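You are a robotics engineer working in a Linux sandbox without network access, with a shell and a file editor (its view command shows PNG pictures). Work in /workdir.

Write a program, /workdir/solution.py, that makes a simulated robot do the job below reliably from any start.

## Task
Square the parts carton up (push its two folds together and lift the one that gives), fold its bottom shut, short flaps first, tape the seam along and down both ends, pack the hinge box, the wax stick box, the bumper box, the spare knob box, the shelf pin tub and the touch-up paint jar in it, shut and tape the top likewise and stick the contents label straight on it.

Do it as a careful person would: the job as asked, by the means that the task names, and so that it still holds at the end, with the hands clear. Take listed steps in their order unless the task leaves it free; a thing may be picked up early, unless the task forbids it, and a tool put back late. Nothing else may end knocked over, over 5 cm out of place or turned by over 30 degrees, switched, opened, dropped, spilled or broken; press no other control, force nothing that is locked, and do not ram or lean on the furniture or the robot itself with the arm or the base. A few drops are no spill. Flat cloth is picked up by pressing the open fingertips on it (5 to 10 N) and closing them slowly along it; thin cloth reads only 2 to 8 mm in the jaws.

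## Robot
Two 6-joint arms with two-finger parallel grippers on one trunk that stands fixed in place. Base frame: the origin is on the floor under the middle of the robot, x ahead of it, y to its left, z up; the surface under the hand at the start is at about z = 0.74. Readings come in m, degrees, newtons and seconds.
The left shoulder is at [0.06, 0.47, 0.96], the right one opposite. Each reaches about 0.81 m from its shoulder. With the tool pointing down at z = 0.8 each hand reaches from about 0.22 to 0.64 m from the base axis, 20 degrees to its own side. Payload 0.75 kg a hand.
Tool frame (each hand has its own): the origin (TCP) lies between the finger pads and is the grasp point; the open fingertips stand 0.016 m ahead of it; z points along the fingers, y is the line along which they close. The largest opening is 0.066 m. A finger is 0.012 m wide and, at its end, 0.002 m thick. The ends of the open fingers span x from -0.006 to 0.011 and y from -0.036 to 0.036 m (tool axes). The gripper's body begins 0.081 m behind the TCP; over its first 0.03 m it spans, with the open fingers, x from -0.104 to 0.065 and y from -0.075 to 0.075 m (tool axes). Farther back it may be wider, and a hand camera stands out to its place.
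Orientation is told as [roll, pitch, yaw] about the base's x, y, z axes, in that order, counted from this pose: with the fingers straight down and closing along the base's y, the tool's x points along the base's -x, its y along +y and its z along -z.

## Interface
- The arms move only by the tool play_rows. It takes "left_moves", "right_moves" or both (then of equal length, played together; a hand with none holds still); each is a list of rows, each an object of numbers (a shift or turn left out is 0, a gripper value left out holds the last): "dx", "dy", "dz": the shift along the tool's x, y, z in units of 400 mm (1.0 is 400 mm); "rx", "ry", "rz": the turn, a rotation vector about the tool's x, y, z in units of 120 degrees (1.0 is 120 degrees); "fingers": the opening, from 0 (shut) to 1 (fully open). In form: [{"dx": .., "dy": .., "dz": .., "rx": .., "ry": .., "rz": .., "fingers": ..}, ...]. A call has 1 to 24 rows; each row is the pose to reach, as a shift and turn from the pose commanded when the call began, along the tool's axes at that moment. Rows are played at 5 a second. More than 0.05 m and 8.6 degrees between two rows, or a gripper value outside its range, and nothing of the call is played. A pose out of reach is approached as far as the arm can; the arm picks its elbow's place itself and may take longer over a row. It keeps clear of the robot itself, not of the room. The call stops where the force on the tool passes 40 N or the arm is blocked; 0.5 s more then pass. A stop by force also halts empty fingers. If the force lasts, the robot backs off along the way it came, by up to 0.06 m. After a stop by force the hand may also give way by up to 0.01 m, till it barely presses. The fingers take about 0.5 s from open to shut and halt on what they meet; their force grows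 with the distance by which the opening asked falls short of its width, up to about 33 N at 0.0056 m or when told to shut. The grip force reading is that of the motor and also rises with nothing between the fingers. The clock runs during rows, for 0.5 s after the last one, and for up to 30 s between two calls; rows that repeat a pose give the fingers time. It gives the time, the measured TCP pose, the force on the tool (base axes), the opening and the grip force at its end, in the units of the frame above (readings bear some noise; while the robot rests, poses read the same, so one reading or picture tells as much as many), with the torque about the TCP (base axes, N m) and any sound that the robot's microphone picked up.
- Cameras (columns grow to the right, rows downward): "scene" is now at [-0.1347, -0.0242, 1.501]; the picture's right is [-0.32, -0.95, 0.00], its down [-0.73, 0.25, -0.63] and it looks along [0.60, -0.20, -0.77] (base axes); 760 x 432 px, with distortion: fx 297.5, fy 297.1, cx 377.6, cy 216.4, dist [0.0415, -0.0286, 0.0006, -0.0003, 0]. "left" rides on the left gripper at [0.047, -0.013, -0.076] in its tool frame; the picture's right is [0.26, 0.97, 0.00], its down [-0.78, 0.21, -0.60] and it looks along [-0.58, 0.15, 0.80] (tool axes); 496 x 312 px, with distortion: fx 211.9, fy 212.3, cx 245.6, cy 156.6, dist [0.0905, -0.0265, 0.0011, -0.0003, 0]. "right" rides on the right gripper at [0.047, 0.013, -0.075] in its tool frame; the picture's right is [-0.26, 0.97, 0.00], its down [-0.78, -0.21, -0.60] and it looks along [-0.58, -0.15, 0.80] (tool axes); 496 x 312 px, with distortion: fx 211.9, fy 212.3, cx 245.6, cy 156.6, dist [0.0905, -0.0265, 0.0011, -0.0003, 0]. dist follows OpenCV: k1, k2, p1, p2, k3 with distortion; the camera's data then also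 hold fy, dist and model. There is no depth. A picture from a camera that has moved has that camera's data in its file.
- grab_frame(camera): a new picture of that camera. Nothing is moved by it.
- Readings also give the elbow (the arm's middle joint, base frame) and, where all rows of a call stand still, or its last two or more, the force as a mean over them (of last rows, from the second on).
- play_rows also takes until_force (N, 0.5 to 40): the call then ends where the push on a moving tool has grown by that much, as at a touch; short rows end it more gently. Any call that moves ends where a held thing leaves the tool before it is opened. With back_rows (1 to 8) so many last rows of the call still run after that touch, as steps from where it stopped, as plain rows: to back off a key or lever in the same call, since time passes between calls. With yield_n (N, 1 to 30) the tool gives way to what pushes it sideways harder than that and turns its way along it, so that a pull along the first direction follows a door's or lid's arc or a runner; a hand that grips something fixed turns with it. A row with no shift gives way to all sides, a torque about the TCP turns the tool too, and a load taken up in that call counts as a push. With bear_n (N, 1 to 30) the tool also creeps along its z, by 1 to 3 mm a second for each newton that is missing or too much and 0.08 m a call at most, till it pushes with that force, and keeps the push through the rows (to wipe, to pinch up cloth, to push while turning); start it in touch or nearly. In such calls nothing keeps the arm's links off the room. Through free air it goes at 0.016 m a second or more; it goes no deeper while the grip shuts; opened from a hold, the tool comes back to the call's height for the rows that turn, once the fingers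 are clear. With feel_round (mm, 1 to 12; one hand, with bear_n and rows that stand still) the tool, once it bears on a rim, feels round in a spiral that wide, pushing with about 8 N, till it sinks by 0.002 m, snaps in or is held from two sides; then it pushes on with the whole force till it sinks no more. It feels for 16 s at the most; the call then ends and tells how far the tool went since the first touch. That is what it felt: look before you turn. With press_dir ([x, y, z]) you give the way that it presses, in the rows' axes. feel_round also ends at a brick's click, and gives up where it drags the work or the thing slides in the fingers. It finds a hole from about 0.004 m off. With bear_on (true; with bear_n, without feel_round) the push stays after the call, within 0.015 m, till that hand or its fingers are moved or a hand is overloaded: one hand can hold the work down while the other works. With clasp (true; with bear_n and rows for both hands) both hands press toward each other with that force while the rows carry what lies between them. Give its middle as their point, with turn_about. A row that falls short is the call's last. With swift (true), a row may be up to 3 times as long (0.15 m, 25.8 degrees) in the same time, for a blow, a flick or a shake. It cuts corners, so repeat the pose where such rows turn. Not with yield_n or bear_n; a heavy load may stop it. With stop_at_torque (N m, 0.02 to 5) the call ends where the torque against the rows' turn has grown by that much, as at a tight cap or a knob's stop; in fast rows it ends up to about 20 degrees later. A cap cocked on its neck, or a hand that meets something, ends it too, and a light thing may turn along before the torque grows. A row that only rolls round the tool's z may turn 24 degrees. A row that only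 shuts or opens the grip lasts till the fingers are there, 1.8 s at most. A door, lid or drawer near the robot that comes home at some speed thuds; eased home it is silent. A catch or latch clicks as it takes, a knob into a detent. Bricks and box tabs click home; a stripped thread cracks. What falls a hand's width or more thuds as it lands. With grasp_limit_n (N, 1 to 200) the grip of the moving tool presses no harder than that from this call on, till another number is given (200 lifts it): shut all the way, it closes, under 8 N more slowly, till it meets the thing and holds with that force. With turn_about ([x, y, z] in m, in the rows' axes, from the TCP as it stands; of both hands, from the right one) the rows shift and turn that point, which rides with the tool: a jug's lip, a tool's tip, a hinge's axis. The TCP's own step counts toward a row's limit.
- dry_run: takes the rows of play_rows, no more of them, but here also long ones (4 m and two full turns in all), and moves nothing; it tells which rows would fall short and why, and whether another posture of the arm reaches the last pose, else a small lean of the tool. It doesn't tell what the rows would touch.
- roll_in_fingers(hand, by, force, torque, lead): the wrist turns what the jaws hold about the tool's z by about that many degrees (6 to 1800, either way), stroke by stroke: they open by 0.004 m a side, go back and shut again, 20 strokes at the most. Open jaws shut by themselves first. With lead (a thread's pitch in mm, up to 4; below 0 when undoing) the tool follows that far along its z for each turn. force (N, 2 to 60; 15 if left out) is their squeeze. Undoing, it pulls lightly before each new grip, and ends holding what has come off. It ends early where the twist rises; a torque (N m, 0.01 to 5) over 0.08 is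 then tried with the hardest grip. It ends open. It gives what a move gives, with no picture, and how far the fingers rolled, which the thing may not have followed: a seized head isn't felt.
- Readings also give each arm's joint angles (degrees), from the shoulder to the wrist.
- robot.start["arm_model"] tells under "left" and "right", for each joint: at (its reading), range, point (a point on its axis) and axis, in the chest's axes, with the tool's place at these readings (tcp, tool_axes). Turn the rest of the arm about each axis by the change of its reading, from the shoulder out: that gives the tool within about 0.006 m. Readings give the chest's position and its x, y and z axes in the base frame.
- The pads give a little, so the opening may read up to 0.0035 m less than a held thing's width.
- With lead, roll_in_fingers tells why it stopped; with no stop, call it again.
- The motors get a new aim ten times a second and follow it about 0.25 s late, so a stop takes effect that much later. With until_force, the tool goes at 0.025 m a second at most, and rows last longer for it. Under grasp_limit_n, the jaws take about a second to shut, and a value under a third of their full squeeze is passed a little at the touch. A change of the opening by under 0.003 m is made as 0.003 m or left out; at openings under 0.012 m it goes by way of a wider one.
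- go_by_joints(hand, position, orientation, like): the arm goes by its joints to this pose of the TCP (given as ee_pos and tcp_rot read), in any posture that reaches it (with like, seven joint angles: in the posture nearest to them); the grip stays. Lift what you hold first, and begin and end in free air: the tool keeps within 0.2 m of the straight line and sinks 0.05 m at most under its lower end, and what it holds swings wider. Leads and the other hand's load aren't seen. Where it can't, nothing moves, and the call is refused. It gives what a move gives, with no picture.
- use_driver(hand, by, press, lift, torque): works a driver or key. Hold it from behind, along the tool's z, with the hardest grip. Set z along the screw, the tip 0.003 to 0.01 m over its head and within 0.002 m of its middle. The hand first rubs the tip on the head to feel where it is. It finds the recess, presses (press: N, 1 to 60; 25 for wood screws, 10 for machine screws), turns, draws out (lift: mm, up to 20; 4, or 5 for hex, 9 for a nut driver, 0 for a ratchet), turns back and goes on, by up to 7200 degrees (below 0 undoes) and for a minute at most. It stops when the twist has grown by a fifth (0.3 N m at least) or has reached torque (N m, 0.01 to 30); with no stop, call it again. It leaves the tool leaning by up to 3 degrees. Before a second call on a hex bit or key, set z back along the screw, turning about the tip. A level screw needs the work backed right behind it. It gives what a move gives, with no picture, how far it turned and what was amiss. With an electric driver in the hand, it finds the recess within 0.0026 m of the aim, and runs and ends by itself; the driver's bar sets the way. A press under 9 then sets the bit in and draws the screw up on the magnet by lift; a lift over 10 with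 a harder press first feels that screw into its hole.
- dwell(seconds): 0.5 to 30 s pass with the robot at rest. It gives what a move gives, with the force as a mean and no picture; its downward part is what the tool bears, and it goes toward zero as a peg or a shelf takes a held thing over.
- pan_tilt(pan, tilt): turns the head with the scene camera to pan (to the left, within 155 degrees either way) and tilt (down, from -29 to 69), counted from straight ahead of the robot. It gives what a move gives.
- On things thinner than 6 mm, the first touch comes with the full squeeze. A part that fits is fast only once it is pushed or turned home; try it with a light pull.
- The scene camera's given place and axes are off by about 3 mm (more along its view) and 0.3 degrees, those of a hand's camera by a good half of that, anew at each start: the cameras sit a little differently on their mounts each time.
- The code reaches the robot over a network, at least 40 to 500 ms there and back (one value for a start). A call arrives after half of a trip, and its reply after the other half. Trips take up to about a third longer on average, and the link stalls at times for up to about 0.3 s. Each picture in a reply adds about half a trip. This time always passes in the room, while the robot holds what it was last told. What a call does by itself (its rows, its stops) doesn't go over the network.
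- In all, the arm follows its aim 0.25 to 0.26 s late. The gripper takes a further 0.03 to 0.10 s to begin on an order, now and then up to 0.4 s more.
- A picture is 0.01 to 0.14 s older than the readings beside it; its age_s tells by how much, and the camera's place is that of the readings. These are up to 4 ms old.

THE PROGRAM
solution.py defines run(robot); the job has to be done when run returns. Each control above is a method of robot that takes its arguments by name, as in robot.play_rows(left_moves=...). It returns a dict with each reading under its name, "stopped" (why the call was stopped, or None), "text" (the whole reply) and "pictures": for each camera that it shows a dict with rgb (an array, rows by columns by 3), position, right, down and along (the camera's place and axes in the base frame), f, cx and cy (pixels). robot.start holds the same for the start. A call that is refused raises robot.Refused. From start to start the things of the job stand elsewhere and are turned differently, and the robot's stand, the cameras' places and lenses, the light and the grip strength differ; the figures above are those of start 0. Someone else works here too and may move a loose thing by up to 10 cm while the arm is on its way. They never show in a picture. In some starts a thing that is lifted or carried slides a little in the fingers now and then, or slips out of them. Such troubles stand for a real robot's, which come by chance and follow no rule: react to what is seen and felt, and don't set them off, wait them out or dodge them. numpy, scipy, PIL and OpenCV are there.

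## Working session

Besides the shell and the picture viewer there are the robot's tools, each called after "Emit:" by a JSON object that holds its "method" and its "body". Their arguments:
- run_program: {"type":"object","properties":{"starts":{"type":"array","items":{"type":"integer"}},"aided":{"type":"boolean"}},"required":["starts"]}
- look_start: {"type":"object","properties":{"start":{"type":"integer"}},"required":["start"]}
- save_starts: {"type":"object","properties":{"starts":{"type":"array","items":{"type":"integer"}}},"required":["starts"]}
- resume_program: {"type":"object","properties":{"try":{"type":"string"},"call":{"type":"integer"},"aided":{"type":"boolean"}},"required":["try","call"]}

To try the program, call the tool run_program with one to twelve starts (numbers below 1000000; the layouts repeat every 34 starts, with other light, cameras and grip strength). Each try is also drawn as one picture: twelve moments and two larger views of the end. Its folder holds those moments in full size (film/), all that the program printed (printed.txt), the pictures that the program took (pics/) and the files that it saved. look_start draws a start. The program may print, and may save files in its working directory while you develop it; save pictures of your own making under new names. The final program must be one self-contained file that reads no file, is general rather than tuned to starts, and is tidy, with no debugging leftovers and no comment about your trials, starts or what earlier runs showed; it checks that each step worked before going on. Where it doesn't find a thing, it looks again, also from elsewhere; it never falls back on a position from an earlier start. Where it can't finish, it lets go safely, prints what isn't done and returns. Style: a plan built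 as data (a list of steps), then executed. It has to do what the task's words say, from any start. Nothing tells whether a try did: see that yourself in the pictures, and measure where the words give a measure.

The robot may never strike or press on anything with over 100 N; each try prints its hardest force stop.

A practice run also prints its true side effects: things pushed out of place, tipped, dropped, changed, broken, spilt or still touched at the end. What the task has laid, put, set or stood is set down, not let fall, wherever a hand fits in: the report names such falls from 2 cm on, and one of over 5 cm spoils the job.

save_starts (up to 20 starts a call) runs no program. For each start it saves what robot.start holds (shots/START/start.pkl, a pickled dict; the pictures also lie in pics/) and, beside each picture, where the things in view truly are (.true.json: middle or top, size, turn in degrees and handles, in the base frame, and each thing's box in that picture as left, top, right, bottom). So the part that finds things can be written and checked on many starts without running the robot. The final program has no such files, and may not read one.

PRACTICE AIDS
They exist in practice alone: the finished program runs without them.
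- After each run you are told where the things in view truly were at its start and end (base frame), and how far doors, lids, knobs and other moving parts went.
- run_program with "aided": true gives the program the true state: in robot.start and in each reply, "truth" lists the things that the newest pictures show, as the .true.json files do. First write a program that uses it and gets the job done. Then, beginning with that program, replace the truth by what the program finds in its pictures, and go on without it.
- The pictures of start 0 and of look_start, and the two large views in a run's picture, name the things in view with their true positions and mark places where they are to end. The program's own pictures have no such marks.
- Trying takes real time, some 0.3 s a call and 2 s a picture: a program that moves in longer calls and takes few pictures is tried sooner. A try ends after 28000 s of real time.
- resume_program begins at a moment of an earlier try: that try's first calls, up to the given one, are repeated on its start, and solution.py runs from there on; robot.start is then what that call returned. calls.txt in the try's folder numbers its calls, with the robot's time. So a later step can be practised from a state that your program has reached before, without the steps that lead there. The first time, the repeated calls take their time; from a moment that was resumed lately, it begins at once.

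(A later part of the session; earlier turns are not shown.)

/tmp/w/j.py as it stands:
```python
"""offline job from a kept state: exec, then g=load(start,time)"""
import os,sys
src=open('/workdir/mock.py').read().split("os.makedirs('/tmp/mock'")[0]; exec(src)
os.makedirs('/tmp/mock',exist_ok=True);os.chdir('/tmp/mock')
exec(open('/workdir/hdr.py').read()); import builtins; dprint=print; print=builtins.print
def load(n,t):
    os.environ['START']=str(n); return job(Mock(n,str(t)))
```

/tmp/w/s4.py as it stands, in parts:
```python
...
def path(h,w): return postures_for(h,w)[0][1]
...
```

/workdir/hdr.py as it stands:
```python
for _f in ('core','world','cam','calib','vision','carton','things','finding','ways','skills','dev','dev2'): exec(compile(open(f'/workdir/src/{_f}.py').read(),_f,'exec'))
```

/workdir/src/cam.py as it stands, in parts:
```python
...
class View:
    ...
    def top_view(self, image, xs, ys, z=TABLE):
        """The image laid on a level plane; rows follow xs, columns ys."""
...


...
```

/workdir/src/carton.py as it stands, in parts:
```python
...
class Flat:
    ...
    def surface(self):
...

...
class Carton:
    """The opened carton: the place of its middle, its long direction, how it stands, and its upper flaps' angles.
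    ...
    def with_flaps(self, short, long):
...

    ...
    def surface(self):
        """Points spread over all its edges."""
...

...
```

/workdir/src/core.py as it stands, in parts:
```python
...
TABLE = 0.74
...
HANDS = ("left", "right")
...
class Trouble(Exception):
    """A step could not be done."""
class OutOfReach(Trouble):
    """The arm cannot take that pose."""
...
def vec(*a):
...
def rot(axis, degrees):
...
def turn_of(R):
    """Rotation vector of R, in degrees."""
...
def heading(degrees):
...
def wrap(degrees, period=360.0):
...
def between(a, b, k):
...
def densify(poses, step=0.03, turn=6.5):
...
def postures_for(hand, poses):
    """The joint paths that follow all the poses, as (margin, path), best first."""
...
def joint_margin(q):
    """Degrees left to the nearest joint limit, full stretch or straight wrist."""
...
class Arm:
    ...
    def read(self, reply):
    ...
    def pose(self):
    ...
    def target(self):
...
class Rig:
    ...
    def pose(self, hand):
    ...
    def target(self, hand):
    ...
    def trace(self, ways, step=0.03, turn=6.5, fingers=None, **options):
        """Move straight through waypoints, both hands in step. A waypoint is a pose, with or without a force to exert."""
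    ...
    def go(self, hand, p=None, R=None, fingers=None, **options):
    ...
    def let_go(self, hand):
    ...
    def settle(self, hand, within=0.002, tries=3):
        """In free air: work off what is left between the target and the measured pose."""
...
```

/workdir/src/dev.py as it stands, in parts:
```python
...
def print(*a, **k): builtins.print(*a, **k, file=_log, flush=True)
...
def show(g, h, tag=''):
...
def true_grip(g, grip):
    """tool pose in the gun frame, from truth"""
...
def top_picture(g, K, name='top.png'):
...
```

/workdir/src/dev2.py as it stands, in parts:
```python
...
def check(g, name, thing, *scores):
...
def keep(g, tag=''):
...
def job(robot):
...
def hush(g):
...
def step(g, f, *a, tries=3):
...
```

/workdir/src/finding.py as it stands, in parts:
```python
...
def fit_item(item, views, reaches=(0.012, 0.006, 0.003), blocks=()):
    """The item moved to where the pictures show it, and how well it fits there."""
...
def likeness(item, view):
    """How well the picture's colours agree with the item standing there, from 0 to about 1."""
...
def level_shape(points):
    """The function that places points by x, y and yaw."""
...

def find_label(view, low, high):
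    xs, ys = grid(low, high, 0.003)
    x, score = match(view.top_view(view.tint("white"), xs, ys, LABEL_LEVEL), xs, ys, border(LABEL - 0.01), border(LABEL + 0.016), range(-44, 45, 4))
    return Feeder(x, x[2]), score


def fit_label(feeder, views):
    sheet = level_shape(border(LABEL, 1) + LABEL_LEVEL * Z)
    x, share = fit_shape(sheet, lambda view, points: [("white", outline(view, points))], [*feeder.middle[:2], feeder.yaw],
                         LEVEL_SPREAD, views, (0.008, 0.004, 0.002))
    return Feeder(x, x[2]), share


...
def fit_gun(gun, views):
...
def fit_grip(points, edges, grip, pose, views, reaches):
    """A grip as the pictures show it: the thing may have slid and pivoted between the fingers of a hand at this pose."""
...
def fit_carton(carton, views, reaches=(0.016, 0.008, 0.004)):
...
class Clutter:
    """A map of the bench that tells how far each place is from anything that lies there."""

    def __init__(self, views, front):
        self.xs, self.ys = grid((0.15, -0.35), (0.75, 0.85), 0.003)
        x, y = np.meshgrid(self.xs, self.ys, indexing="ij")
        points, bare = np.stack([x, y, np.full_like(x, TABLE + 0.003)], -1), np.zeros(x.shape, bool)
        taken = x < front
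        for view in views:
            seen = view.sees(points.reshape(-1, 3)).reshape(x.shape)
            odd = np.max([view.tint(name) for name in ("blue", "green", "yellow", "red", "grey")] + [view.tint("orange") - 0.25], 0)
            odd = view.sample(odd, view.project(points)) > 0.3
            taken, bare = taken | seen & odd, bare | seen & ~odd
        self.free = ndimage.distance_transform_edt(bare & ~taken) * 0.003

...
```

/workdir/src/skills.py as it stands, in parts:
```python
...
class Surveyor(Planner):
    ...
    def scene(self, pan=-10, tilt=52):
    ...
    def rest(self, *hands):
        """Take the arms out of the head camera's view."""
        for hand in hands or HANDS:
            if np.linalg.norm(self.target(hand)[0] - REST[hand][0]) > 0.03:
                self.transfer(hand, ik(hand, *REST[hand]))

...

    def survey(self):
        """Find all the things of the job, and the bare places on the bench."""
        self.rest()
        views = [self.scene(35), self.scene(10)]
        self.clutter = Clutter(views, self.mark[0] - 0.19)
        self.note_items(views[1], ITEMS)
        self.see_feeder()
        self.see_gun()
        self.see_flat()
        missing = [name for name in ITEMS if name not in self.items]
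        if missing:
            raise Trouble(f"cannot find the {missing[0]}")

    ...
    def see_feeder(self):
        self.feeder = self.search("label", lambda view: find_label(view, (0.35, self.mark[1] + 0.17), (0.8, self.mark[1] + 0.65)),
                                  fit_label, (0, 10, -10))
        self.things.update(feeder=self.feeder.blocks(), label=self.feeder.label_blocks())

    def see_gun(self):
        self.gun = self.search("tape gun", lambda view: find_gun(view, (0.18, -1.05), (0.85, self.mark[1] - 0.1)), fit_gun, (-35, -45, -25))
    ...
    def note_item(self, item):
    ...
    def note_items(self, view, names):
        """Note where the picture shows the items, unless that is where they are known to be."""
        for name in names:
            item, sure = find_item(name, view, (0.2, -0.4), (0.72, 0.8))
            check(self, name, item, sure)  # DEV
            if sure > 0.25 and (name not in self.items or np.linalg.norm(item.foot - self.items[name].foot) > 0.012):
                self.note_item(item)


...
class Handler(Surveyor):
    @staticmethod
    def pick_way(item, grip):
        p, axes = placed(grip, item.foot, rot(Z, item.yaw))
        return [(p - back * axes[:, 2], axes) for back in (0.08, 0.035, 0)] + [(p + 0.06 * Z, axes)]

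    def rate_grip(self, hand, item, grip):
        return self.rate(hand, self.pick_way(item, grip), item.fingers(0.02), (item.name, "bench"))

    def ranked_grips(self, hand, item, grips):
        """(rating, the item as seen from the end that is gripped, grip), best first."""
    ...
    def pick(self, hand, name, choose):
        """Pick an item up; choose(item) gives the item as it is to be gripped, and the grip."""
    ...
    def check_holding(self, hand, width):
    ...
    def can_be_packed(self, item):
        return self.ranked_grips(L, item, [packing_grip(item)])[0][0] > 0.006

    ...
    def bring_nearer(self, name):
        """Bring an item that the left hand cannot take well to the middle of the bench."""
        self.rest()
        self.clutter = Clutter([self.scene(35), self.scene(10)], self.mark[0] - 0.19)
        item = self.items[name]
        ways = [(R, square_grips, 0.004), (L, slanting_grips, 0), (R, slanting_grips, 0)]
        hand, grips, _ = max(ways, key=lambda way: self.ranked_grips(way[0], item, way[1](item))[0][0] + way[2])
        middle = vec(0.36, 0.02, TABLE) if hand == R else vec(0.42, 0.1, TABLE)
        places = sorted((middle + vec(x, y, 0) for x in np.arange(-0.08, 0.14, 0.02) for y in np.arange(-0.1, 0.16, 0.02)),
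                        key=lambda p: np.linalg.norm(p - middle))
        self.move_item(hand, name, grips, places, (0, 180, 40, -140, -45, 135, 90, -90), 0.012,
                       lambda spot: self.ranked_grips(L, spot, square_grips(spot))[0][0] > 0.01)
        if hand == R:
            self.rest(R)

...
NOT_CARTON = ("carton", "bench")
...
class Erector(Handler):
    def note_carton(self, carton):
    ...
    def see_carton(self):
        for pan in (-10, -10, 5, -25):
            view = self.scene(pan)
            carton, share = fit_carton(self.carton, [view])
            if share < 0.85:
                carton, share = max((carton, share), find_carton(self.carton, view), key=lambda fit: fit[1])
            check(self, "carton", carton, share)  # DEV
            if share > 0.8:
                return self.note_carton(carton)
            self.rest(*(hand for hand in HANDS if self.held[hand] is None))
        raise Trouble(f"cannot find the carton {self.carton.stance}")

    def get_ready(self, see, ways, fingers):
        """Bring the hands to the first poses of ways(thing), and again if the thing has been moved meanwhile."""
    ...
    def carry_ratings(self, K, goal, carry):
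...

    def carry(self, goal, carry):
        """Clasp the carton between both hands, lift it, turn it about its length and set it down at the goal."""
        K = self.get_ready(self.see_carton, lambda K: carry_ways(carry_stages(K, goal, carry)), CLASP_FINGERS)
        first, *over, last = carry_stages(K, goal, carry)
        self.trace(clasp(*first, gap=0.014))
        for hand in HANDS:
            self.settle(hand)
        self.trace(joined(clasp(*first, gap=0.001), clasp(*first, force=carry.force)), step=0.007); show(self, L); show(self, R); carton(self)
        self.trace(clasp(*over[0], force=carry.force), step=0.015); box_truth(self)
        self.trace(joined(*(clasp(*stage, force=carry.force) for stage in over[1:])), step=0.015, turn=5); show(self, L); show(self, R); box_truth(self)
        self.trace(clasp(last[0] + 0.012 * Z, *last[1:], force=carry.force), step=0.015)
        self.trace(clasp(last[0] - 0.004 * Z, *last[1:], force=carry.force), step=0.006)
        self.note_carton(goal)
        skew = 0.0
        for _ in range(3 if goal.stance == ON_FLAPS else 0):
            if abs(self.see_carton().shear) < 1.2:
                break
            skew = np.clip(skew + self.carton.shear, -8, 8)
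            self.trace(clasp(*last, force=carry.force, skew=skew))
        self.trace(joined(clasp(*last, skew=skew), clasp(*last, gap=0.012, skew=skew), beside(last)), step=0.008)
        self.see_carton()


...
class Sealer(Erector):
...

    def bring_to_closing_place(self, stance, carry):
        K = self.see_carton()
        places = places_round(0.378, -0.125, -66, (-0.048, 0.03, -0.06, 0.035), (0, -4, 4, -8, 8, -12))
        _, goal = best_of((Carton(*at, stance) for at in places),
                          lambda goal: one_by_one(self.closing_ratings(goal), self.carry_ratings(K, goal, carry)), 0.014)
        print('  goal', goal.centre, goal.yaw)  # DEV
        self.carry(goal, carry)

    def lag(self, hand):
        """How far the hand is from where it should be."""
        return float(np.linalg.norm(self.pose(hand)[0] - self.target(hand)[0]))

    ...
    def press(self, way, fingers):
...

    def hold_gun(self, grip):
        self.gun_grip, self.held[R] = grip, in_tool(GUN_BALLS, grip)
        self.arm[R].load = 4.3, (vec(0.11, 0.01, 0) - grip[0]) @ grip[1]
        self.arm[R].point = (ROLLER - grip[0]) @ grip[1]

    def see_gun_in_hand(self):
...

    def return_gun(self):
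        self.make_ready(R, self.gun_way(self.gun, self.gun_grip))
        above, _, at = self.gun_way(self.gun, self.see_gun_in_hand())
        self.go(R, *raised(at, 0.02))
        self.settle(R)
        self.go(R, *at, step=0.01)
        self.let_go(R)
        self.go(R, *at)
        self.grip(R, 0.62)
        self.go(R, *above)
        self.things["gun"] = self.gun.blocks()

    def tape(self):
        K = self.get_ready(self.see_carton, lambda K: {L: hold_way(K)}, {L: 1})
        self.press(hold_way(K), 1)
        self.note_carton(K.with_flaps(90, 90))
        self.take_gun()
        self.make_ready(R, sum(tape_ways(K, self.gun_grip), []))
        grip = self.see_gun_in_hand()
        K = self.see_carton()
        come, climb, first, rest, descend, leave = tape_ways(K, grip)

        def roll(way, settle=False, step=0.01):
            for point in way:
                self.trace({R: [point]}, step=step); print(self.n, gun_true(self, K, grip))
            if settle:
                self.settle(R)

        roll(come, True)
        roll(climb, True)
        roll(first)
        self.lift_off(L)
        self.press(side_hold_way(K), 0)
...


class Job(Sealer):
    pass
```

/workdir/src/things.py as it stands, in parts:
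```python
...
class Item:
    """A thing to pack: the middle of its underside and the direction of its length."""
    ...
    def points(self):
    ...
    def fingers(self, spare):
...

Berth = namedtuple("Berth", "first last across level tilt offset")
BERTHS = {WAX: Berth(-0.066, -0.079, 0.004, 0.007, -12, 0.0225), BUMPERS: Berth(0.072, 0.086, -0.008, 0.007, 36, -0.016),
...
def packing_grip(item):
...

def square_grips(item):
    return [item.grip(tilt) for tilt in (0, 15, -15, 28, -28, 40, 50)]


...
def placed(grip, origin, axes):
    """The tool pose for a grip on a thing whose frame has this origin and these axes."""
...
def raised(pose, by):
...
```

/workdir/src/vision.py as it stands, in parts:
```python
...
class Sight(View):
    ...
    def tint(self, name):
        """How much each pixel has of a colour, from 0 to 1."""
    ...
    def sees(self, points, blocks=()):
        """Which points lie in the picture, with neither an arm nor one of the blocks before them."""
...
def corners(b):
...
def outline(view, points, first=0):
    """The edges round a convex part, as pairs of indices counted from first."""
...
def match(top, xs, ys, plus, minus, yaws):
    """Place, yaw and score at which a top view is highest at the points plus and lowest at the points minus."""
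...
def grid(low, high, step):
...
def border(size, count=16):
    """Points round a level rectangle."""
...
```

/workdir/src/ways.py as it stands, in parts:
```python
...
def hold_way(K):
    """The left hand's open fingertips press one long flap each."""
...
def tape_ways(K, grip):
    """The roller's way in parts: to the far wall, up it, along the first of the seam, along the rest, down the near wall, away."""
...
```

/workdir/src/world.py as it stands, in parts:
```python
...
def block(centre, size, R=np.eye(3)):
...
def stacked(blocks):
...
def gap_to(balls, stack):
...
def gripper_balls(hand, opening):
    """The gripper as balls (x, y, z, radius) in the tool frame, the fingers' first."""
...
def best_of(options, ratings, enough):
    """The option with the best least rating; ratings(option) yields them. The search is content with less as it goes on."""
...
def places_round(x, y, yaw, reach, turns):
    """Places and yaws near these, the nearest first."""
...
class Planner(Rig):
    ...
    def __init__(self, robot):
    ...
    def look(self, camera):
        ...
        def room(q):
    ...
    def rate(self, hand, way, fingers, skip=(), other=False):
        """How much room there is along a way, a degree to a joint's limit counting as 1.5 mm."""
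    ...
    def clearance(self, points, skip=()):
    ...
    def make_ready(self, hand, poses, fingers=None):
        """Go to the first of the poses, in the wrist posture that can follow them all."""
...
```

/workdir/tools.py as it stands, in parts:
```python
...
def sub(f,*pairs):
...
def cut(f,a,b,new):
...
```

```bash
cd /workdir; cat ed.sh
./ed.sh <<'E'
sub('things',
("ROLLER, HUB, GUN_LEVEL = vec(0.2355, -0.0348, 0), vec(0.1326, 0.0264, 0.0245), TABLE + 0.029",
 "ROLLER, HUB, RIM, GUN_LEVEL = vec(0.2355, -0.0348, 0), vec(0.128, 0.0286, 0.024), vec(0.128, 0.0795, -0.029), TABLE + 0.029"),
("corners(block((0.006, 0, 0.001), (0.126, 0.018, 0.032)))","corners(block((0.0055, 0, -0.001), (0.125, 0.02, 0.034)))"),
("GUN_GRIP = (vec(0.06, 0, -0.005), aim(0, 90, 180))","GUN_GRIP = (vec(0.056, 0, 0.003), aim(0, 90, 180))"),
("vec(0.1326, 0.0264, 0) + 0.026 * heading(a)), 0.031)","HUB * [1, 1, 0] + 0.025 * heading(a)), 0.03)"),
('''    def __init__(self, middle, yaw):
        self.middle, self.yaw, self.axes = vec(*middle[:2], LABEL_LEVEL), yaw, rot(Z, yaw)

    def blocks(self):
        return [block(self.middle + self.axes @ vec(0.026, 0, -0.0375), (0.12, 0.12, 0.075), self.axes)]

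    def label_blocks(self):
''','''    def __init__(self, middle, yaw):
        self.middle, self.yaw, self.axes = vec(*middle[:2], LABEL_LEVEL), yaw, rot(Z, yaw)

    def blocks(self):
        return [block(self.middle + self.axes @ vec(0.026, 0, -0.0375), (0.12, 0.12, 0.075), self.axes)]

    def label_blocks(self):
'''))
E
cat >> src/ways.py <<'E'


def gun_way(gun, grip=GUN_GRIP):
    at = placed(grip, gun.handle, gun.axes)
    return [raised(at, 0.1), raised(at, 0.04), at]


def raising_way(gun, grip):
    """The gun is too heavy to be held out level by its flat handle: it is rolled up on its rim, and only then lifted."""
    rim = gun.handle + gun.axes @ RIM
    way = [(*placed(grip, rim - axes @ RIM, axes), -2.5 * Z) for axes in (gun.axes @ rot(X, -angle) for angle in range(0, 76, 5))]
    return way + [raised(way[-1], 0.06)]


def berth_pose(K, item, grip, along, up):
    """The item leans toward the carton's middle, so that the gripper fits between the flaps, and stands on its inner edge."""
    berth = BERTHS[item.name]
    half = np.copysign(item.size[1] / 2, berth.across)
    axes = rot(K.along, 460 * berth.across) @ rot(Z, K.yaw)
    edge = vec(*K.at(along, berth.across - half)[:2], TABLE + berth.level + up)
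    return placed(grip, edge + half * axes[:, 1], axes)


def packing_way(K, item, grip):
    """Over the carton, down into it, along to the berth, down onto it."""
    berth = BERTHS[item.name]
    low = berth_pose(K, item, grip, berth.first, 0.009)
    return [(vec(*low[0][:2], 0.985), low[1]), raised(low, 0.04), low,
            berth_pose(K, item, grip, berth.last, 0.008), berth_pose(K, item, grip, berth.last, -0.001)]


def pinching_way(feeder, turn):
    """The left hand takes the label by its free corner and peels it off."""
    p, axes = tip(feeder.middle + feeder.axes @ vec(-0.047, 0.013, -0.001), aim(feeder.yaw + turn, 14, -90))
    return [(p - back * axes[:, 2], axes) for back in (0.075, 0.04, 0)] + [
        (p + feeder.axes @ by, axes) for by in (vec(-0.01, 0, 0.02), vec(-0.03, 0, 0.06), vec(-0.04, 0.02, 0.13))]


def laying_way(K, turn):
    """The label's far end hangs down and touches first; then the rest is laid on, and the fingers draw back."""
    axes = aim(K.yaw + turn, 8, -90)
    way = [tip(K.at(-0.047 + 0.016 * min(1, up / 0.05) ** 2, LABEL_ACROSS + 0.013, up + 0.002), axes)
           for up in (0.1, 0.07, 0.05, 0.04, 0.03, 0.02, 0.008)]
    return way + [(way[-1][0] - back * axes[:, 2] + up * Z, axes) for back, up in ((0.035, 0), (0.085, 0.04))]


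def dab_way(K, along):
    """The right hand's open fingertips press the label on."""
    axes = aim(K.yaw + 180, 55)
    return [(*tip(K.at(along, LABEL_ACROSS, up), axes), -force * Z) for up, force in ((0.04, 0), (0.008, 0), (0.002, 10))]
E
./ed.sh <<'E'
sub('things',("LABEL, LABEL_LEVEL = vec(0.114, 0.076), TABLE + 0.075","LABEL, LABEL_LEVEL, LABEL_ACROSS = vec(0.114, 0.076), TABLE + 0.075, 0.044"))
E
cat > /tmp/w/t1.py <<'E'
exec(open('/tmp/w/j.py').read())
g=load(5,553.0)
for h,a in g.arm.items(): a.offset=np.zeros(6)
MOUNT.update(NOMINAL)
K=Carton(vec(.36,0,0),-78,UPRIGHT); st=stacked(K.blocks())
for name,b in BERTHS.items():
    it=Item(name,np.zeros(3),0); s=''
    for tilt in range(-24,50,6):
        grip=it.grip(tilt,b.offset); way=packing_way(K,it,grip); B=gripper_balls(L,round(it.size[1]+.01,3))
        s+=f" {tilt}:{min(gap_to((p+B[:,:3]@A.T,B[:,3]),st) for p,A in densify(way,.01))*1000:.0f}"
    print(name,b.tilt,s)
for y in (0,-.04,-.07,-.1,-.125):
  for x,yaw in ((.36,-78),(.34,-66),(.34,-85)):
    K=Carton(vec(x,y,0),yaw,UPRIGHT); s=''
    for name,b in BERTHS.items():
        it=Item(name,np.zeros(3),0); s+=' '+name[:3]
        for tilt in (b.tilt,b.tilt+8,b.tilt+16):
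            s+=f" {max(-9,g.rate(L,packing_way(K,it,it.grip(tilt,b.offset)),.7,NOT_CARTON+('feeder','label'))*1000):.0f}"
    print(x,y,yaw,s)
print('gun')
g.held[R]=GUN_HELD
for x in (.36,.46,.56):
  for y in (-.63,-.7,-.77):
    s=''
    for yaw in (-25,0,25):
        gun=Gun(vec(x,y,0),yaw); way=gun_way(gun)+raising_way(gun,GUN_GRIP)
        try: m,path=postures_for(R,way)[0]; s+=f" | {m:.0f} {np.degrees(path[-1]).round()}"
        except OutOfReach: s+=' | x'
    print(x,y,s)
for stance in (ON_FLAPS,UPRIGHT):
    K=Carton(vec(.378,-.125,0),-66,stance); print([(round(m),np.degrees(p[0]).round(),np.degrees(p[-1]).round()) for m,p in postures_for(R,sum(tape_ways(K,GUN_GRIP),[]))])
E
python3 /tmp/w/t1.py
```

```text
#!/bin/bash
cd /workdir; (echo "exec(open('/workdir/tools.py').read().split('class Plot')[0].split('for _f')[0]); exec('def sub'+open('/workdir/tools.py').read().split('def sub')[1].split('#END')[0])"; cat) | python3 -
wax stick box -12  -24:8 -18:8 -12:8 -6:7 0:-2 6:-11 12:-20 18:-25 24:-33 30:-35 36:-36 42:-25 48:-19
bumper box 36  -24:-35 -18:-31 -12:-19 -6:-18 0:-19 6:-25 12:-27 18:-22 24:-8 30:5 36:6 42:5 48:5
hinge box 8  -24:-26 -18:-19 -12:-10 -6:-1 0:10 6:9 12:7 18:6 24:4 30:0 36:-15 42:-29 48:-35
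touch-up paint jar 4  -24:-2 -18:5 -12:8 -6:9 0:10 6:9 12:8 18:6 24:-8 30:-24 36:-37 42:-29 48:-37
shelf pin tub 22  -24:-28 -18:-17 -12:-22 -6:-27 0:-26 6:-21 12:-8 18:4 24:2 30:-0 36:-3 42:-5 48:-15
spare knob box 8  -24:-26 -18:-19 -12:-10 -6:-1 0:10 6:9 12:7 18:6 24:4 30:2 36:-3 42:-20 48:-33
0.36 0 -78  wax 19 32 39 bum 28 22 20 hin 25 32 37 tou 35 41 28 she 32 14 -5 spa 31 38 43
0.34 0 -66  wax 25 36 43 bum 16 4 5 hin 31 37 42 tou 36 43 36 she 33 22 8 spa 37 44 49
0.34 0 -85  wax 27 35 42 bum 30 27 20 hin 27 33 38 tou 39 42 23 she 29 10 -2 spa 33 40 45
0.36 -0.04 -78  wax -9 -7 30 bum 18 21 20 hin -9 22 28 tou 25 32 37 she 21 24 4 spa -9 28 35
0.34 -0.04 -66  wax -9 21 34 bum 22 5 2 hin 16 29 34 tou 26 34 39 she 23 29 14 spa 16 35 41
0.34 -0.04 -85  wax -9 19 33 bum 21 22 20 hin -9 24 30 tou 29 35 32 she 25 19 2 spa -9 30 36
0.36 -0.07 -78  wax -9 -9 -2 bum 9 13 14 hin -9 -9 21 tou -9 25 31 she -9 18 12 spa -9 -9 27
0.34 -0.07 -66  wax -9 -9 23 bum 14 11 -0 hin -9 20 27 tou -9 26 32 she -9 20 20 spa -9 22 34
0.34 -0.07 -85  wax -9 -9 17 bum 12 15 16 hin -9 -9 22 tou 11 28 33 she 4 22 9 spa -9 -9 28
0.36 -0.1 -78  wax -9 -9 -9 bum -9 3 6 hin -9 -9 -9 tou -9 -9 23 she -9 -9 14 spa -9 -9 -9
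0.34 -0.1 -66  wax -9 -9 -9 bum 2 8 -0 hin -9 -9 19 tou -9 -9 24 she -9 -9 16 spa -9 -9 25
0.34 -0.1 -85  wax -9 -9 -9 bum -9 6 8 hin -9 -9 -9 tou -9 10 26 she -9 -0 17 spa -9 -9 -9
0.36 -0.125 -78  wax -9 -9 -9 bum -9 -9 -9 hin -9 -9 -9 tou -9 -9 -9 she -9 -9 -9 spa -9 -9 -9
0.34 -0.125 -66  wax -9 -9 -9 bum -9 -9 2 hin -9 -9 -9 tou -9 -9 8 she -9 -9 3 spa -9 -9 -9
0.34 -0.125 -85  wax -9 -9 -9 bum -9 -9 -9 hin -9 -9 -9 tou -9 -9 18 she -9 -9 6 spa -9 -9 -9
gun
0.36 -0.63  | x | x | x
0.36 -0.7  | x | x | x
0.36 -0.77  | x | x | x
0.46 -0.63  | x | x | x
0.46 -0.7  | x | x | x
0.46 -0.77  | x | x | x
0.56 -0.63  | x | x | x
0.56 -0.7  | x | x | x
0.56 -0.77  | x | x | x
[(17, array([-10.,  25., 137., -35., -75.,  77.]), array([ 80.,  12.,  90.,  82., -57., -86.]))]
[(16, array([ -9.,  37., 135., -33., -83.,  65.]), array([ 80.,  17., 100.,  73., -60., -69.]))]
```

```bash
cd /workdir; cat > /tmp/w/t2.py <<'E'
exec(open('/tmp/w/j.py').read())
MOUNT.update(NOMINAL)
for x,y,yaw in ((.383,-.721,7),(.42,-.75,19),(.54,-.72,19),(.48,-.65,-15),(.45,-.8,-20)):
    gun=Gun(vec(x,y,0),yaw); print(x,y,yaw)
    for sgn in (-1,1):
        q=None; s=''
        for a in (0,10,25,50,75):
            axes=gun.axes@rot(X,sgn*a); rim=RIM if sgn<0 else vec(.23,-.047,-.029)
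            try: q=ik(R,*placed(GUN_GRIP,gun.handle+gun.axes@rim-axes@rim,axes),near=q); s+=str(np.degrees(q).round().astype(int))
            except OutOfReach: s+=' x'
        print('  ',sgn,s)
E
python3 /tmp/w/t2.py; grep -h "red tape gun" -r shots/*/pics/*.true.json | head -2 | cut -c1-200; python3 - <<'E'
import pickle,glob
seen=set()
for f in sorted(glob.glob('/workdir/runs/0[78]*/views/*s.pkl')):
    s=f.split('/')[3].split('_')[1]
    if s in seen: continue
    try: t=pickle.load(open(f,'rb'))['truth'].get('red tape gun')
    except Exception as e: continue
    if t: seen.add(s); print(s,t['handles'],t['yaw'])
E
```

```text
0.383 -0.721 7
   -1 [-33  36  95   0  49 140][-29  31 102 -12  42 153][ -21   26  111  -38   37 -178][  -6   27  119  -74   51 -134][   6   39  119  -85   76 -112]
   1 [-33  36  95   0  49 140][-37  39  87   8  61 132][-41  48  72  17  80 126][-47  71  33  30 116 129] x
0.42 -0.75 19
   -1 [-32  42  84   0  55 129][-29  36  93 -10  44 138][-23  29 105 -35  33 165][-11  27 120  93 -42  45][  1  37 125  77 -70  72]
   1 [-32  42  84   0  55 129][-35  47  72   6  69 123][-39  59  49  13  93 120] x x
0.54 -0.72 19
   -1 [-24  61  44   0  75 137][-20  53  59  -9  62 144][-15  45  74 -27  50 162][  -5   41   90  -68   49 -156][   5   48   95  -92   69 -128]
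   1 [-24  61  44   0  75 137] x x x x
0.48 -0.65 -15
   -1 [-22  46  76   0  59 173][ -18   44   77  -12   59 -177][ -10   44   76  -28   65 -162][   0   51   70  -48   81 -147][   8   65   57  -65  101 -143]
   1 [-22  46  76   0  59 173][-27  46  73  11  63 163][-33  50  67  25  73 152][-42  63  50  43  94 145] x
0.45 -0.8 -20
   -1 [-38  56  54   0  70 162][-34  53  60 -11  66 170][ -28   50   65  -28   65 -176][ -17   52   67  -53   74 -155][  -9   63   60  -71   91 -145]
   1 [-38  56  54   0  70 162][-42  60  46   9  78 156][-48  73  21  22  98 153] x x
start5 [[0.485, -0.669, 0.769]] 1.0
start1 [[0.383, -0.721, 0.769]] 7.0
start2 [[0.408, -0.75, 0.769]] 10.0
```

```bash
cd /workdir; ./ed.sh <<'E'
cut('ways',"def gun_way(gun","def berth_pose",'''def gun_way(gun, grip, tilt):
    """Down to the handle; the tool is tilted sideways a little, which keeps the wrist off its limit."""
    p, axes = gun.handle + gun.axes @ grip[0], gun.axes @ rot(X, -tilt) @ grip[1]
    return [(p - back * axes[:, 2], axes) for back in (0.09, 0.04, 0)]


def raising_way(gun, grip, tilt):
    """Held out level, the gun would sink between the fingers: it is rolled up on its rim, and only then lifted."""
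    rim = gun.handle + gun.axes @ RIM
    way = [(*placed(grip, rim - axes @ RIM, axes), -2.5 * Z) for axes in (gun.axes @ rot(X, -angle) for angle in np.linspace(tilt, 75, 14))]
    return way + [raised(way[-1], 0.06)]


''')
cut('things',"Berth = namedtuple","def square_grips",'''Berth = namedtuple("Berth", "first last across level tilts offset")
BERTHS = {WAX: Berth(-0.066, -0.079, 0.004, 0.007, (-12, -6), 0.0225), BUMPERS: Berth(0.072, 0.086, -0.008, 0.007, (36, 42), -0.016),
          HINGES: Berth(0.002, 0.002, -0.042, 0.006, (8, 14, 20), 0), JAR: Berth(-0.022, -0.022, 0.042, 0.005, (4, 11, 17), 0),
          TUB: Berth(0.044, 0.028, 0.042, 0.006, (20, 26), 0), KNOB: Berth(0.002, 0.002, -0.042, 0.046, (8, 14, 21), 0)}


def packing_grips(item):
    return [item.grip(tilt, BERTHS[item.name].offset) for tilt in BERTHS[item.name].tilts]


''')
sub('finding',("            taken, bare = taken | seen & odd, bare | seen & ~odd","            odd &= y > beyond\n            taken, bare = taken | seen & odd, bare | seen & ~odd"),
 ("    def __init__(self, views, front):\n        self.xs, self.ys = grid((0.15, -0.35), (0.75, 0.85), 0.003)","    def __init__(self, views, mark):\n        self.xs, self.ys = grid((0.15, -0.35), (0.75, 0.85), 0.003)"),
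 ("taken = x < front","taken = x < mark[0] - 0.19"),("odd &= y > beyond","odd &= y > mark[1] + 0.25"),
 ('''def fit_label(feeder, views):
    sheet = level_shape(border(LABEL, 1) + LABEL_LEVEL * Z)''','''def fit_label(feeder, views, level=LABEL_LEVEL):
    sheet = level_shape(border(LABEL, 1) + level * Z)'''),
 ('''def find_label(view, low, high):
    xs, ys = grid(low, high, 0.003)
    x, score = match(view.top_view(view.tint("white"), xs, ys, LABEL_LEVEL), xs, ys, border(LABEL - 0.01), border(LABEL + 0.016), range(-44, 45, 4))''',
 '''def find_label(view, low, high, level=LABEL_LEVEL, yaw=0.0):
    xs, ys = grid(low, high, 0.003)
    x, score = match(view.top_view(view.tint("white"), xs, ys, level), xs, ys, border(LABEL - 0.01), border(LABEL + 0.016),
                     yaw + np.arange(-44, 45, 4))'''))
sub('skills',
("self.clutter = Clutter(views, self.mark[0] - 0.19)","self.clutter = Clutter(views, self.mark)"),
("self.clutter = Clutter([self.scene(35), self.scene(10)], self.mark[0] - 0.19)","self.map_bench()"),
('''        self.rest()
        views = [self.scene(35), self.scene(10)]
        self.clutter = Clutter(views, self.mark)
        self.note_items(views[1], ITEMS)
''','''        self.note_items(self.map_bench(), ITEMS)
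'''),
('''        self.rest()
        self.map_bench()
''','''        self.map_bench()
'''),
('''    def survey(self):''','''    def map_bench(self):
        self.rest()
        views = [self.scene(35), self.scene(10)]
        self.clutter = Clutter(views, self.mark)
        return views[-1]

    def survey(self):'''),
('''        for hand in hands or HANDS:
            if np.linalg.norm(self.target(hand)[0] - REST[hand][0]) > 0.03:''','''        for hand in hands or HANDS:
            busy = self.held[hand] is not None or self.arm[hand].push.any()
            if not busy and np.linalg.norm(self.target(hand)[0] - REST[hand][0]) > 0.03:'''),
('''"""Take the arms out of the head camera's view."""''','''"""Take the arms out of the head camera's view, unless they hold or press something."""'''),
("self.rest(*(hand for hand in HANDS if self.held[hand] is None))","self.rest()"),
('''            if sure > 0.25 and (name not in self.items or np.linalg.norm(item.foot - self.items[name].foot) > 0.012):
                self.note_item(item)''','''            known = self.items.get(name)
            if sure > 0.25 and (known is None or np.linalg.norm(item.foot - known.foot) > 0.012 and likeness(known, view) < sure
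                                and view.sees(known.points(), self.blocks((name, "bench"))).mean() > 0.4):
                self.note_item(item)'''),
("self.ranked_grips(L, item, [packing_grip(item)])[0][0] > 0.006","self.ranked_grips(L, item, packing_grips(item)[:1])[0][0] > 0.006"),
('''    def carry(self, goal, carry):''','''    def relocate(self, ratings, places, stance, carry):
        """Bring the carton to the best rated of the places, unless it stands well where it is."""
        K = self.see_carton()
        if carry is BRING and min(ratings(K)) > 0.005:
            return
        rating, goal = best_of((Carton(*at, stance, K.flaps if carry is BRING else (0, 0)) for at in places),
                               lambda goal: one_by_one(ratings(goal), self.carry_ratings(K, goal, carry)), 0.014)
        if rating < -0.004:
            raise OutOfReach("there is no place for the carton that both hands can reach")
        print('  goal', goal.centre, goal.yaw)  # DEV
        self.carry(goal, carry)

    def carry(self, goal, carry):'''))
cut('skills',"    def bring_to_closing_place","    def lag(",'''    def bring_to_closing_place(self, stance, carry):
        self.relocate(self.closing_ratings, places_round(0.378, -0.125, -66, (-0.048, 0.03, -0.06, 0.035), (0, -4, 4, -8, 8, -12)), stance, carry)

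''')
cut('skills',"    @staticmethod\n    def gun_way","    def hold_gun",'''    def gun_ways(self, gun, grip=GUN_GRIP):
        """The ways down to the gun and up with it, with the least tilt that the wrist allows."""
        for tilt in range(6, 24, 2):
            down, up = gun_way(gun, grip, tilt), raising_way(gun, grip, tilt)
            try:
                margin, path = postures_for(R, down + up)[0]
            except OutOfReach:
                continue
            if min(margin, *(joint_margin(q - self.arm[R].offset) for q in path)) > 2.5:
                print('  tilt', tilt)  # DEV
                return down, up
        raise OutOfReach("the right hand does not reach the tape gun")

    def take_gun(self):
        self.rest(R)
        gun = self.get_ready(self.see_gun, lambda gun: {R: sum(self.gun_ways(gun), [])}, {R: 0.7})
        self.settle(R)
        seen, share = fit_gun(gun, [self.look(R)]); check(self, "tape gun", seen, share)
        self.gun = seen if share > 0.5 else gun
        (above, near, at), up = self.gun_ways(self.gun)
        self.go(R, *near)
        self.settle(R)
        self.go(R, *at, step=0.015)
        self.settle(R, 0.003, 1); show(self, R, 'gun')
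        width = self.grip(R, 0); print('  gun', width, self.reply['right_grip_force'])
        if not 0.014 < width < 0.036:
            self.grip(R, 0.7)
            self.go(R, *above)
            raise Trouble("the fingers missed the tape gun's handle")
        del self.things["gun"]
        self.hold_gun(GUN_GRIP)
        self.trace({R: up[:1]}, step=0.006); show(self, R); self.look(R); true_grip(self, GUN_GRIP)
        self.trace({R: up[1:-1]}, step=0.015); show(self, R); true_grip(self, GUN_GRIP)
        self.trace({R: up[-1:]}, step=0.015); show(self, R); true_grip(self, GUN_GRIP)

''')
cut('skills',"    def return_gun","    def tape(",'''    def return_gun(self):
        down, up = self.gun_ways(self.gun, self.gun_grip)
        self.make_ready(R, (down + up)[::-1])
        down, up = self.gun_ways(self.gun, self.see_gun_in_hand())
        self.go(R, *raised(up[-2], 0.015))
        self.settle(R)
        self.trace({R: up[-2::-1]}, step=0.012); show(self, R)
        self.let_go(R)
        self.trace({R: [between(up[0], down[-1], 0.5)]})
        self.grip(R, 0.7)
        self.trace({R: down[-2::-1]})
        self.things["gun"] = self.gun.blocks()

''')
cut('skills',"    def tape(","        come, climb, first",'''    def tape(self):
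        K = self.see_carton()
        self.rest(L)
        self.take_gun()
        way = sum(tape_ways(K, self.gun_grip), [])
        self.make_ready(R, [raised(way[0], 0.03)] + way)
        K = self.get_ready(self.see_carton, lambda K: {L: hold_way(K)}, {L: 1})
        self.press(hold_way(K), 1)
        self.note_carton(K.with_flaps(90, 90))
        grip = self.see_gun_in_hand()
        K = self.see_carton()
''')
cut('skills',"class Job(Sealer)",None,'') if 0 else None
s=open('/workdir/src/skills.py').read().split("class Job(Sealer)")[0]
open('/workdir/src/skills.py','w').write(s+'''# ---------------------------------------------------------------- packing and labelling

class Packer(Sealer):
    def rate_berth(self, K, item, grip):
        return self.rate(L, packing_way(K, item, grip), item.fingers(0.01), NOT_CARTON + (item.name,))

    def packing_ratings(self, K):
        yield self.clearance(K.surface()) - 0.005
        yield 0.008 + self.clutter.room([K.at(*at[:2]) for share in (1, 0.6) for at in border(share * vec(LENGTH + 0.01, WIDTH + 0.01))]) * 3 - 0.012
        for item in map(self.items.get, BERTHS):
            yield max(self.rate_berth(K, item, grip) for grip in packing_grips(item))

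    def bring_to_packing_place(self, carry):
        if carry is TURN_OVER:
            self.map_bench()
        self.relocate(self.packing_ratings, places_round(0.36, 0, -78, (-0.048, 0.04, -0.075, 0.05), (0, 6, -6, 12, -12, 18)), UPRIGHT, carry)

    def see_item_in_hand(self, item, grip, view):
        self.check_holding(L, item.size[1])
        own = Item(item.name, np.zeros(3), 0, item.size)
        seen, share = fit_grip(own.points(), lambda view, points: [(item.tint, outline(view, points))], grip, self.pose(L), [view], (0.008, 0.004, 0.002))
        print('  in hand', ((seen[0] - grip[0]) * 1000).round(), turn_of(seen[1] @ grip[1].T).round(), round(share, 2)); true_item_grip(self, item, grip)  # DEV
        return grip

    def pack(self, name):
        K = self.see_carton()

        def choose(item):
            grips = [grip for grip in packing_grips(item) if self.rate_berth(K, item, grip) > 0.004]
            rating, held, grip = max((self.ranked_grips(L, item, [grip])[0] for grip in grips), key=lambda option: min(option[0], 0.005), default=(-1, 0, 0))
            if rating < 0:
                raise OutOfReach(f"the left hand cannot bring the {name} into the carton")
            chosen.append(held)
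            return held, grip

        chosen = []
        grip = self.pick(L, name, choose)
        item = chosen[-1]
        self.make_ready(L, packing_way(K, item, grip))
        self.settle(L)
        view = self.look(L)
        grip = self.see_item_in_hand(item, grip, view)
        K = self.see_carton()
        seen, share = fit_carton(K, [view], (0.008, 0.004, 0.002)); check(self, "carton", seen, share)
        over, above, low, along, at = packing_way(K, item, grip)
        self.go(L, *over)
        self.settle(L)
        self.go(L, *above, step=0.02)
        self.settle(L); show(self, L, 'above')
        self.go(L, *low, step=0.012)
        self.settle(L, 0.002, 2); show(self, L, 'low')
        self.trace({L: [along, at]}, step=0.006)
        self.settle(L, 0.003, 1); show(self, L, 'at')
        self.check_holding(L, item.size[1])
        self.let_go(L)
        self.grip(L, item.fingers(0.01))
        self.go(L, *raised(at, 0.03), step=0.012)
        self.go(L, *raised(at, over[0][2] - at[0][2]))
        berth = BERTHS[name]
        seen, share = fit_item(Item(name, (*K.at(berth.last, berth.across)[:2], TABLE + berth.level), K.yaw, item.size), [self.look(L)], blocks=K.blocks())
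        check(self, name, seen, share); in_carton(self, name)
        self.packed.append(name)


class Job(Packer):
    def rate_turn(self, K, turn):
        """How well the label can be brought onto the carton with the fingers turned so far from its length."""
        return min(self.rate(L, pinching_way(self.feeder, turn), 0.35, ("bench", "carton", "label", "feeder")),
                   self.rate(L, laying_way(K, turn), 0, NOT_CARTON + ("label",)))

    def stick_label(self):
        K, turn = self.see_carton(), -65
        print(self.rate_turn(K, turn))  # DEV
        feeder = self.get_ready(self.see_feeder, lambda feeder: {L: pinching_way(feeder, turn)}, {L: 0.35})
        far, near, at, *up = pinching_way(feeder, turn)
        self.go(L, *near)
        self.settle(L)
        self.look(L)  # DEV
        self.go(L, *at, step=0.01)
        self.settle(L); show(self, L)
        print(self.grip(L, 0))
        self.trace({L: up}, step=0.008); label_true(self, K)
        del self.things["label"]
        self.held[L] = np.array([(0, 0, 0.02, 0.01)])
        K = self.get_ready(self.see_carton, lambda K: {L: laying_way(K, turn)}, {L: None}); label_true(self, K)
        way = laying_way(K, turn)
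        self.go(L, *way[1])
        self.settle(L)
        self.trace({L: way[2:-2]}, step=0.005); label_true(self, K); show(self, L)
        self.let_go(L)
        self.make_ready(R, dab_way(K, 0.03), 0.7)
        self.settle(R)
        self.trace({R: dab_way(K, 0.03)[1:]}, step=0.01); label_true(self, K)
        self.grip(L, 0.15)
        self.trace({L: way[-2:-1]}, step=0.004)
        self.trace({L: way[-1:]}); label_true(self, K)
        self.rest(L)
        for last, along in ((0.03, 0.046), (0.046, 0), (0, -0.025), (-0.025, -0.048)):
            self.trace({R: [dab_way(K, last)[1]] + dab_way(K, along)[1:]}, step=0.012); label_true(self, K)
        self.trace({R: dab_way(K, along)[1::-1]})
        self.rest()
        K = self.see_carton(); label_true(self, K)
''')
sub('skills',('''        self.things.update(feeder=self.feeder.blocks(), label=self.feeder.label_blocks())
''','''        self.things.update(feeder=self.feeder.blocks(), label=self.feeder.label_blocks())
        return self.feeder
'''))
E
cat >> src/dev2.py <<'E'
def label_true(g, K):
    t = g.fresh.get('contents label')
    if not t: print(g.n, 'label unseen'); return
    c = np.array(t['centre']) - K.at(0, 0)
    print(f"#{g.n} label u{c@K.along*1000:.0f} a{c@K.across*1000:.0f} z{c[2]*1000:.0f} yaw{wrap(t['yaw']+90-K.yaw):.0f} tilt{t['tilt']}", ((np.array(t['foot_top_z']) - K.at(0, 0)[2]) * 1000).round())
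def in_carton(g, name):
    t = g.fresh.get(name); K = g.carton
    if not t: print('   unseen', name); return
    c = np.array(t['centre']) - K.at(0, 0); b = BERTHS[name]
    print(f"   IN {name} du{(c@K.along-b.last)*1000:.0f} da{(c@K.across-b.across)*1000:.0f} yaw{wrap(t['yaw']-K.yaw,180):.0f} tilt{t['tilt']}", ((np.array(t['foot_top_z']) - TABLE) * 1000).round())
def true_item_grip(g, item, grip):
    t = g.fresh.get(item.name)
    if not t: return
    p, T = g.pose(L); G = T @ grip[1].T
    print('   true   ', ((G.T @ (p - t['centre']) + item.size[2] / 2 * Z - grip[0]) * 1000).round(), 'tilt', t['tilt'], 'planned', np.degrees(np.arccos(G[2, 2])).round())
E
cat hdr.py - > solution.py <<'E'
def run(robot):
    g=job(robot)
    try:
        step(g,g.tape,tries=1); keep(g,'taped'); top_picture(g,g.carton)
        step(g,g.bring_to_packing_place,TURN_OVER,tries=1); keep(g,'turned')
        for name in BERTHS: step(g,g.pack,name)
        keep(g,'packed')
        step(g,g.bring_to_closing_place,UPRIGHT,BRING,tries=1); keep(g,'brought')
        step(g,g.fold,'short',tries=1); step(g,g.fold,'long',tries=1); keep(g,'top folded')
        step(g,g.tape,tries=1); keep(g,'top taped'); top_picture(g,g.carton,'top2.png')
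        step(g,g.stick_label,tries=1); keep(g,'labelled')
    finally: hush(g)
E
python3 lint.py; time T=60 python3 mock.py 5 640.9
```

```text
no attribute sum return errors(x), {camera: sum(g.sum() > 12 for g, shot in zip(good, shots) if s
lint done
   !! call 326 gap 138 margin 3
   !! call 329 gap 138 margin 3
   !! call 330 gap 138 margin 3
   !! call 332 gap 135 margin 3
   !! call 333 gap 131 margin 4
   !! call 335 gap 131 margin 4
   !! call 399 gap 123 margin 4
   !! call 402 gap 133 margin 3Traceback (most recent call last):
  File "/workdir/mock.py", line 32, in <module>
    runpy.run_path('/workdir/solution.py')['run'](Mock(n,sys.argv[2] if len(sys.argv)>2 else None));print('mock ok');os.system('grep -v see log.txt|tail -${T:-25}|cut -c1-170')
    ~~~~~~~~~~~~~~~~~~~~~~~~~~~~~~~~~~~~~~~~~~~~~^^^^^^^^^^^^^^^^^^^^^^^^^^^^^^^^^^^^^^^^^^^^^^^^^^
  File "/workdir/solution.py", line 7, in run
    for name in BERTHS: step(g,g.pack,name)
                        ~~~~^^^^^^^^^^^^^^^
  File "dev2", line 63, in step
  File "skills", line 548, in pack
  File "skills", line 153, in pick
<run_path>.Trouble: the fingers missed the wax stick box

real	0m13.832s
user	0m12.999s
sys	0m1.102s
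```

```bash
cd /workdir; ./ed.sh <<'E'
sub('dev2',("(.022 if hand == R else .04)","(min([(np.linalg.norm(i.foot - self.pose(hand)[0]), i.size[1]) for i in self.items.values()] + [(.07, .022 if hand == R else .001)])[1])"))
E
time T=60 python3 mock.py 5 640.9 2>&1 | grep -v '!!' | tail -50; grep -n " 640.9\| 641" runs/079_start5/calls.txt
```

```text
Traceback (most recent call last):
  File "/workdir/mock.py", line 32, in <module>
    runpy.run_path('/workdir/solution.py')['run'](Mock(n,sys.argv[2] if len(sys.argv)>2 else None));print('mock ok');os.system('grep -v see log.txt|tail -${T:-25}|cut -c1-170')
    ~~~~~~~~~~~~~~~~~~~~~~~~~~~~~~~~~~~~~~~~~~~~~^^^^^^^^^^^^^^^^^^^^^^^^^^^^^^^^^^^^^^^^^^^^^^^^^^
  File "/workdir/solution.py", line 11, in run
    step(g,g.tape,tries=1); keep(g,'top taped'); top_picture(g,g.carton,'top2.png')
    ~~~~^^^^^^^^^^^^^^^^^^
  File "dev2", line 63, in step
  File "skills", line 484, in tape
  File "world", line 234, in make_ready
  File "core", line 185, in postures_for
<run_path>.OutOfReach: the right arm cannot follow the way from [ 0.396 -0.466  0.899]
311:311 640.9 s play_rows
312:312 641.2 s grab_frame
313:313 641.8 s grab_frame
real	0m47.729s
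user	0m47.121s
sys	0m0.885s
```

```bash
cd /workdir; grep -v "see\|!!" /tmp/mock/log.txt | cut -c1-150 | tail -42; cat > /tmp/w/t3.py <<'E'
exec(open('/tmp/w/j.py').read())
g=load(5,553.0)
for x,y,yaw in ((.378,-.125,-66),(.378,-.155,-66),(.366,-.155,-66),(.354,-.17,-66)):
  for stance in (ON_FLAPS,UPRIGHT):
    K=Carton(vec(x,y,0),yaw,stance); way=sum(tape_ways(K,GUN_GRIP),[]); q=None; print(x,y,stance)
    for p in way[:7]:
        q=ik(R,*p[:2],near=q if q is not None else np.radians([-9,37,135,-33,-83,65])); print('   ',np.degrees(q).round(),round(joint_margin(q)))
E
python3 /tmp/w/t3.py | head -34
```

```text
379 no truth
380 no truth
381 no truth
382 no truth
383 no truth
384 no truth
385 no truth
  tilt 8
  gun grip [0.056 0.    0.003] [0. 0. 0.] 1
  tilt 8
== bring_to_packing_place (Carry(roll=-35, turn=180, up=-0.025, top=0.94, force=12),) t=-1
  best -0.004 431
  goal [0.36  0.    0.792] -78
== pack ('wax stick box',) t=-1
  width 0.032
  in hand [0. 0. 0.] [0. 0. 0.] 1
== pack ('bumper box',) t=-1
  width 0.04
  in hand [0. 0. 0.] [0. 0. 0.] 1
== pack ('hinge box',) t=-1
  width 0.044
  in hand [0. 0. 0.] [0. 0. 0.] 1
== pack ('touch-up paint jar',) t=-1
  width 0.041
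  in hand [0. 0. 0.] [0. 0. 0.] 1
== pack ('shelf pin tub',) t=-1
  width 0.041
  in hand [0. 0. 0.] [0. 0. 0.] 1
== pack ('spare knob box',) t=-1
  width 0.042
  in hand [0. 0. 0.] [0. 0. 0.] 1
== bring_to_closing_place ('standing on its bottom', Carry(roll=180, turn=0, up=0.025, top=0.85, force=15)) t=-1
  best 0.0008 293
  goal [ 0.33  -0.14   0.792] -78
== fold ('short',) t=-1
== fold ('long',) t=-1
== tape () t=-1
  tilt 8
  tilt 8
  tilt 8
  gun 0.022 17.5
TROUBLE OutOfReach('the right arm cannot follow the way from [ 0.396 -0.466  0.899]')
0.378 -0.125 standing on its open flaps
    [ -9.  25. 134. -35. -73.  78.] 32
    [ -6.  27. 136. -31. -75.  75.] 30
    [ -4.  27. 136. -30. -75.  74.] 30
    [ -4.  16. 137. -31. -67.  79.] 38
    [  0.  -4. 135. -33. -47.  64.] 41
    [ 33. -16. 132.  20. -28. -18.] 22
    [ 33. -14. 133.  18. -30. -16.] 25
0.378 -0.125 standing on its bottom
    [ -8.  37. 132. -33. -80.  66.] 25
    [ -5.  39. 133. -29. -83.  64.] 22
    [ -4.  39. 134. -28. -83.  63.] 22
    [ -4.  31. 136. -28. -78.  66.] 27
    [  0.  12. 139. -27. -64.  52.] 39
    [ 33.  -4. 140.  12. -47.  -9.] 38
    [ 33.  -2. 141.  12. -50.  -8.] 37
0.378 -0.155 standing on its open flaps
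    [-15.  26. 133. -41. -73.  80.] 32
    [-12.  27. 135. -37. -75.  77.] 30
    [-11.  27. 136. -36. -76.  76.] 29
    [-11.  17. 136. -38. -68.  82.] 37
    [ -6.  -3. 135. -41. -50.  69.] 43
    [ 27. -19. 135.   6. -26.  -6.] 20
    [ 27. -17. 136.   6. -29.  -5.] 23
0.378 -0.155 standing on its bottom
    [-14.  37. 131. -39. -80.  67.] 25
    [-11.  39. 132. -35. -83.  65.] 22
    [-10.  39. 133. -34. -83.  64.] 22
    [-10.  31. 135. -35. -79.  68.] 26
    [ -6.  12. 139. -34. -65.  55.] 39
    [ 27.  -7. 143.   4. -46.  -3.] 35
    [ 27.  -4. 144.   4. -50.  -2.] 34
0.366 -0.155 standing on its open flaps
    [-15.  25. 135. -41. -75.  79.] 30
```

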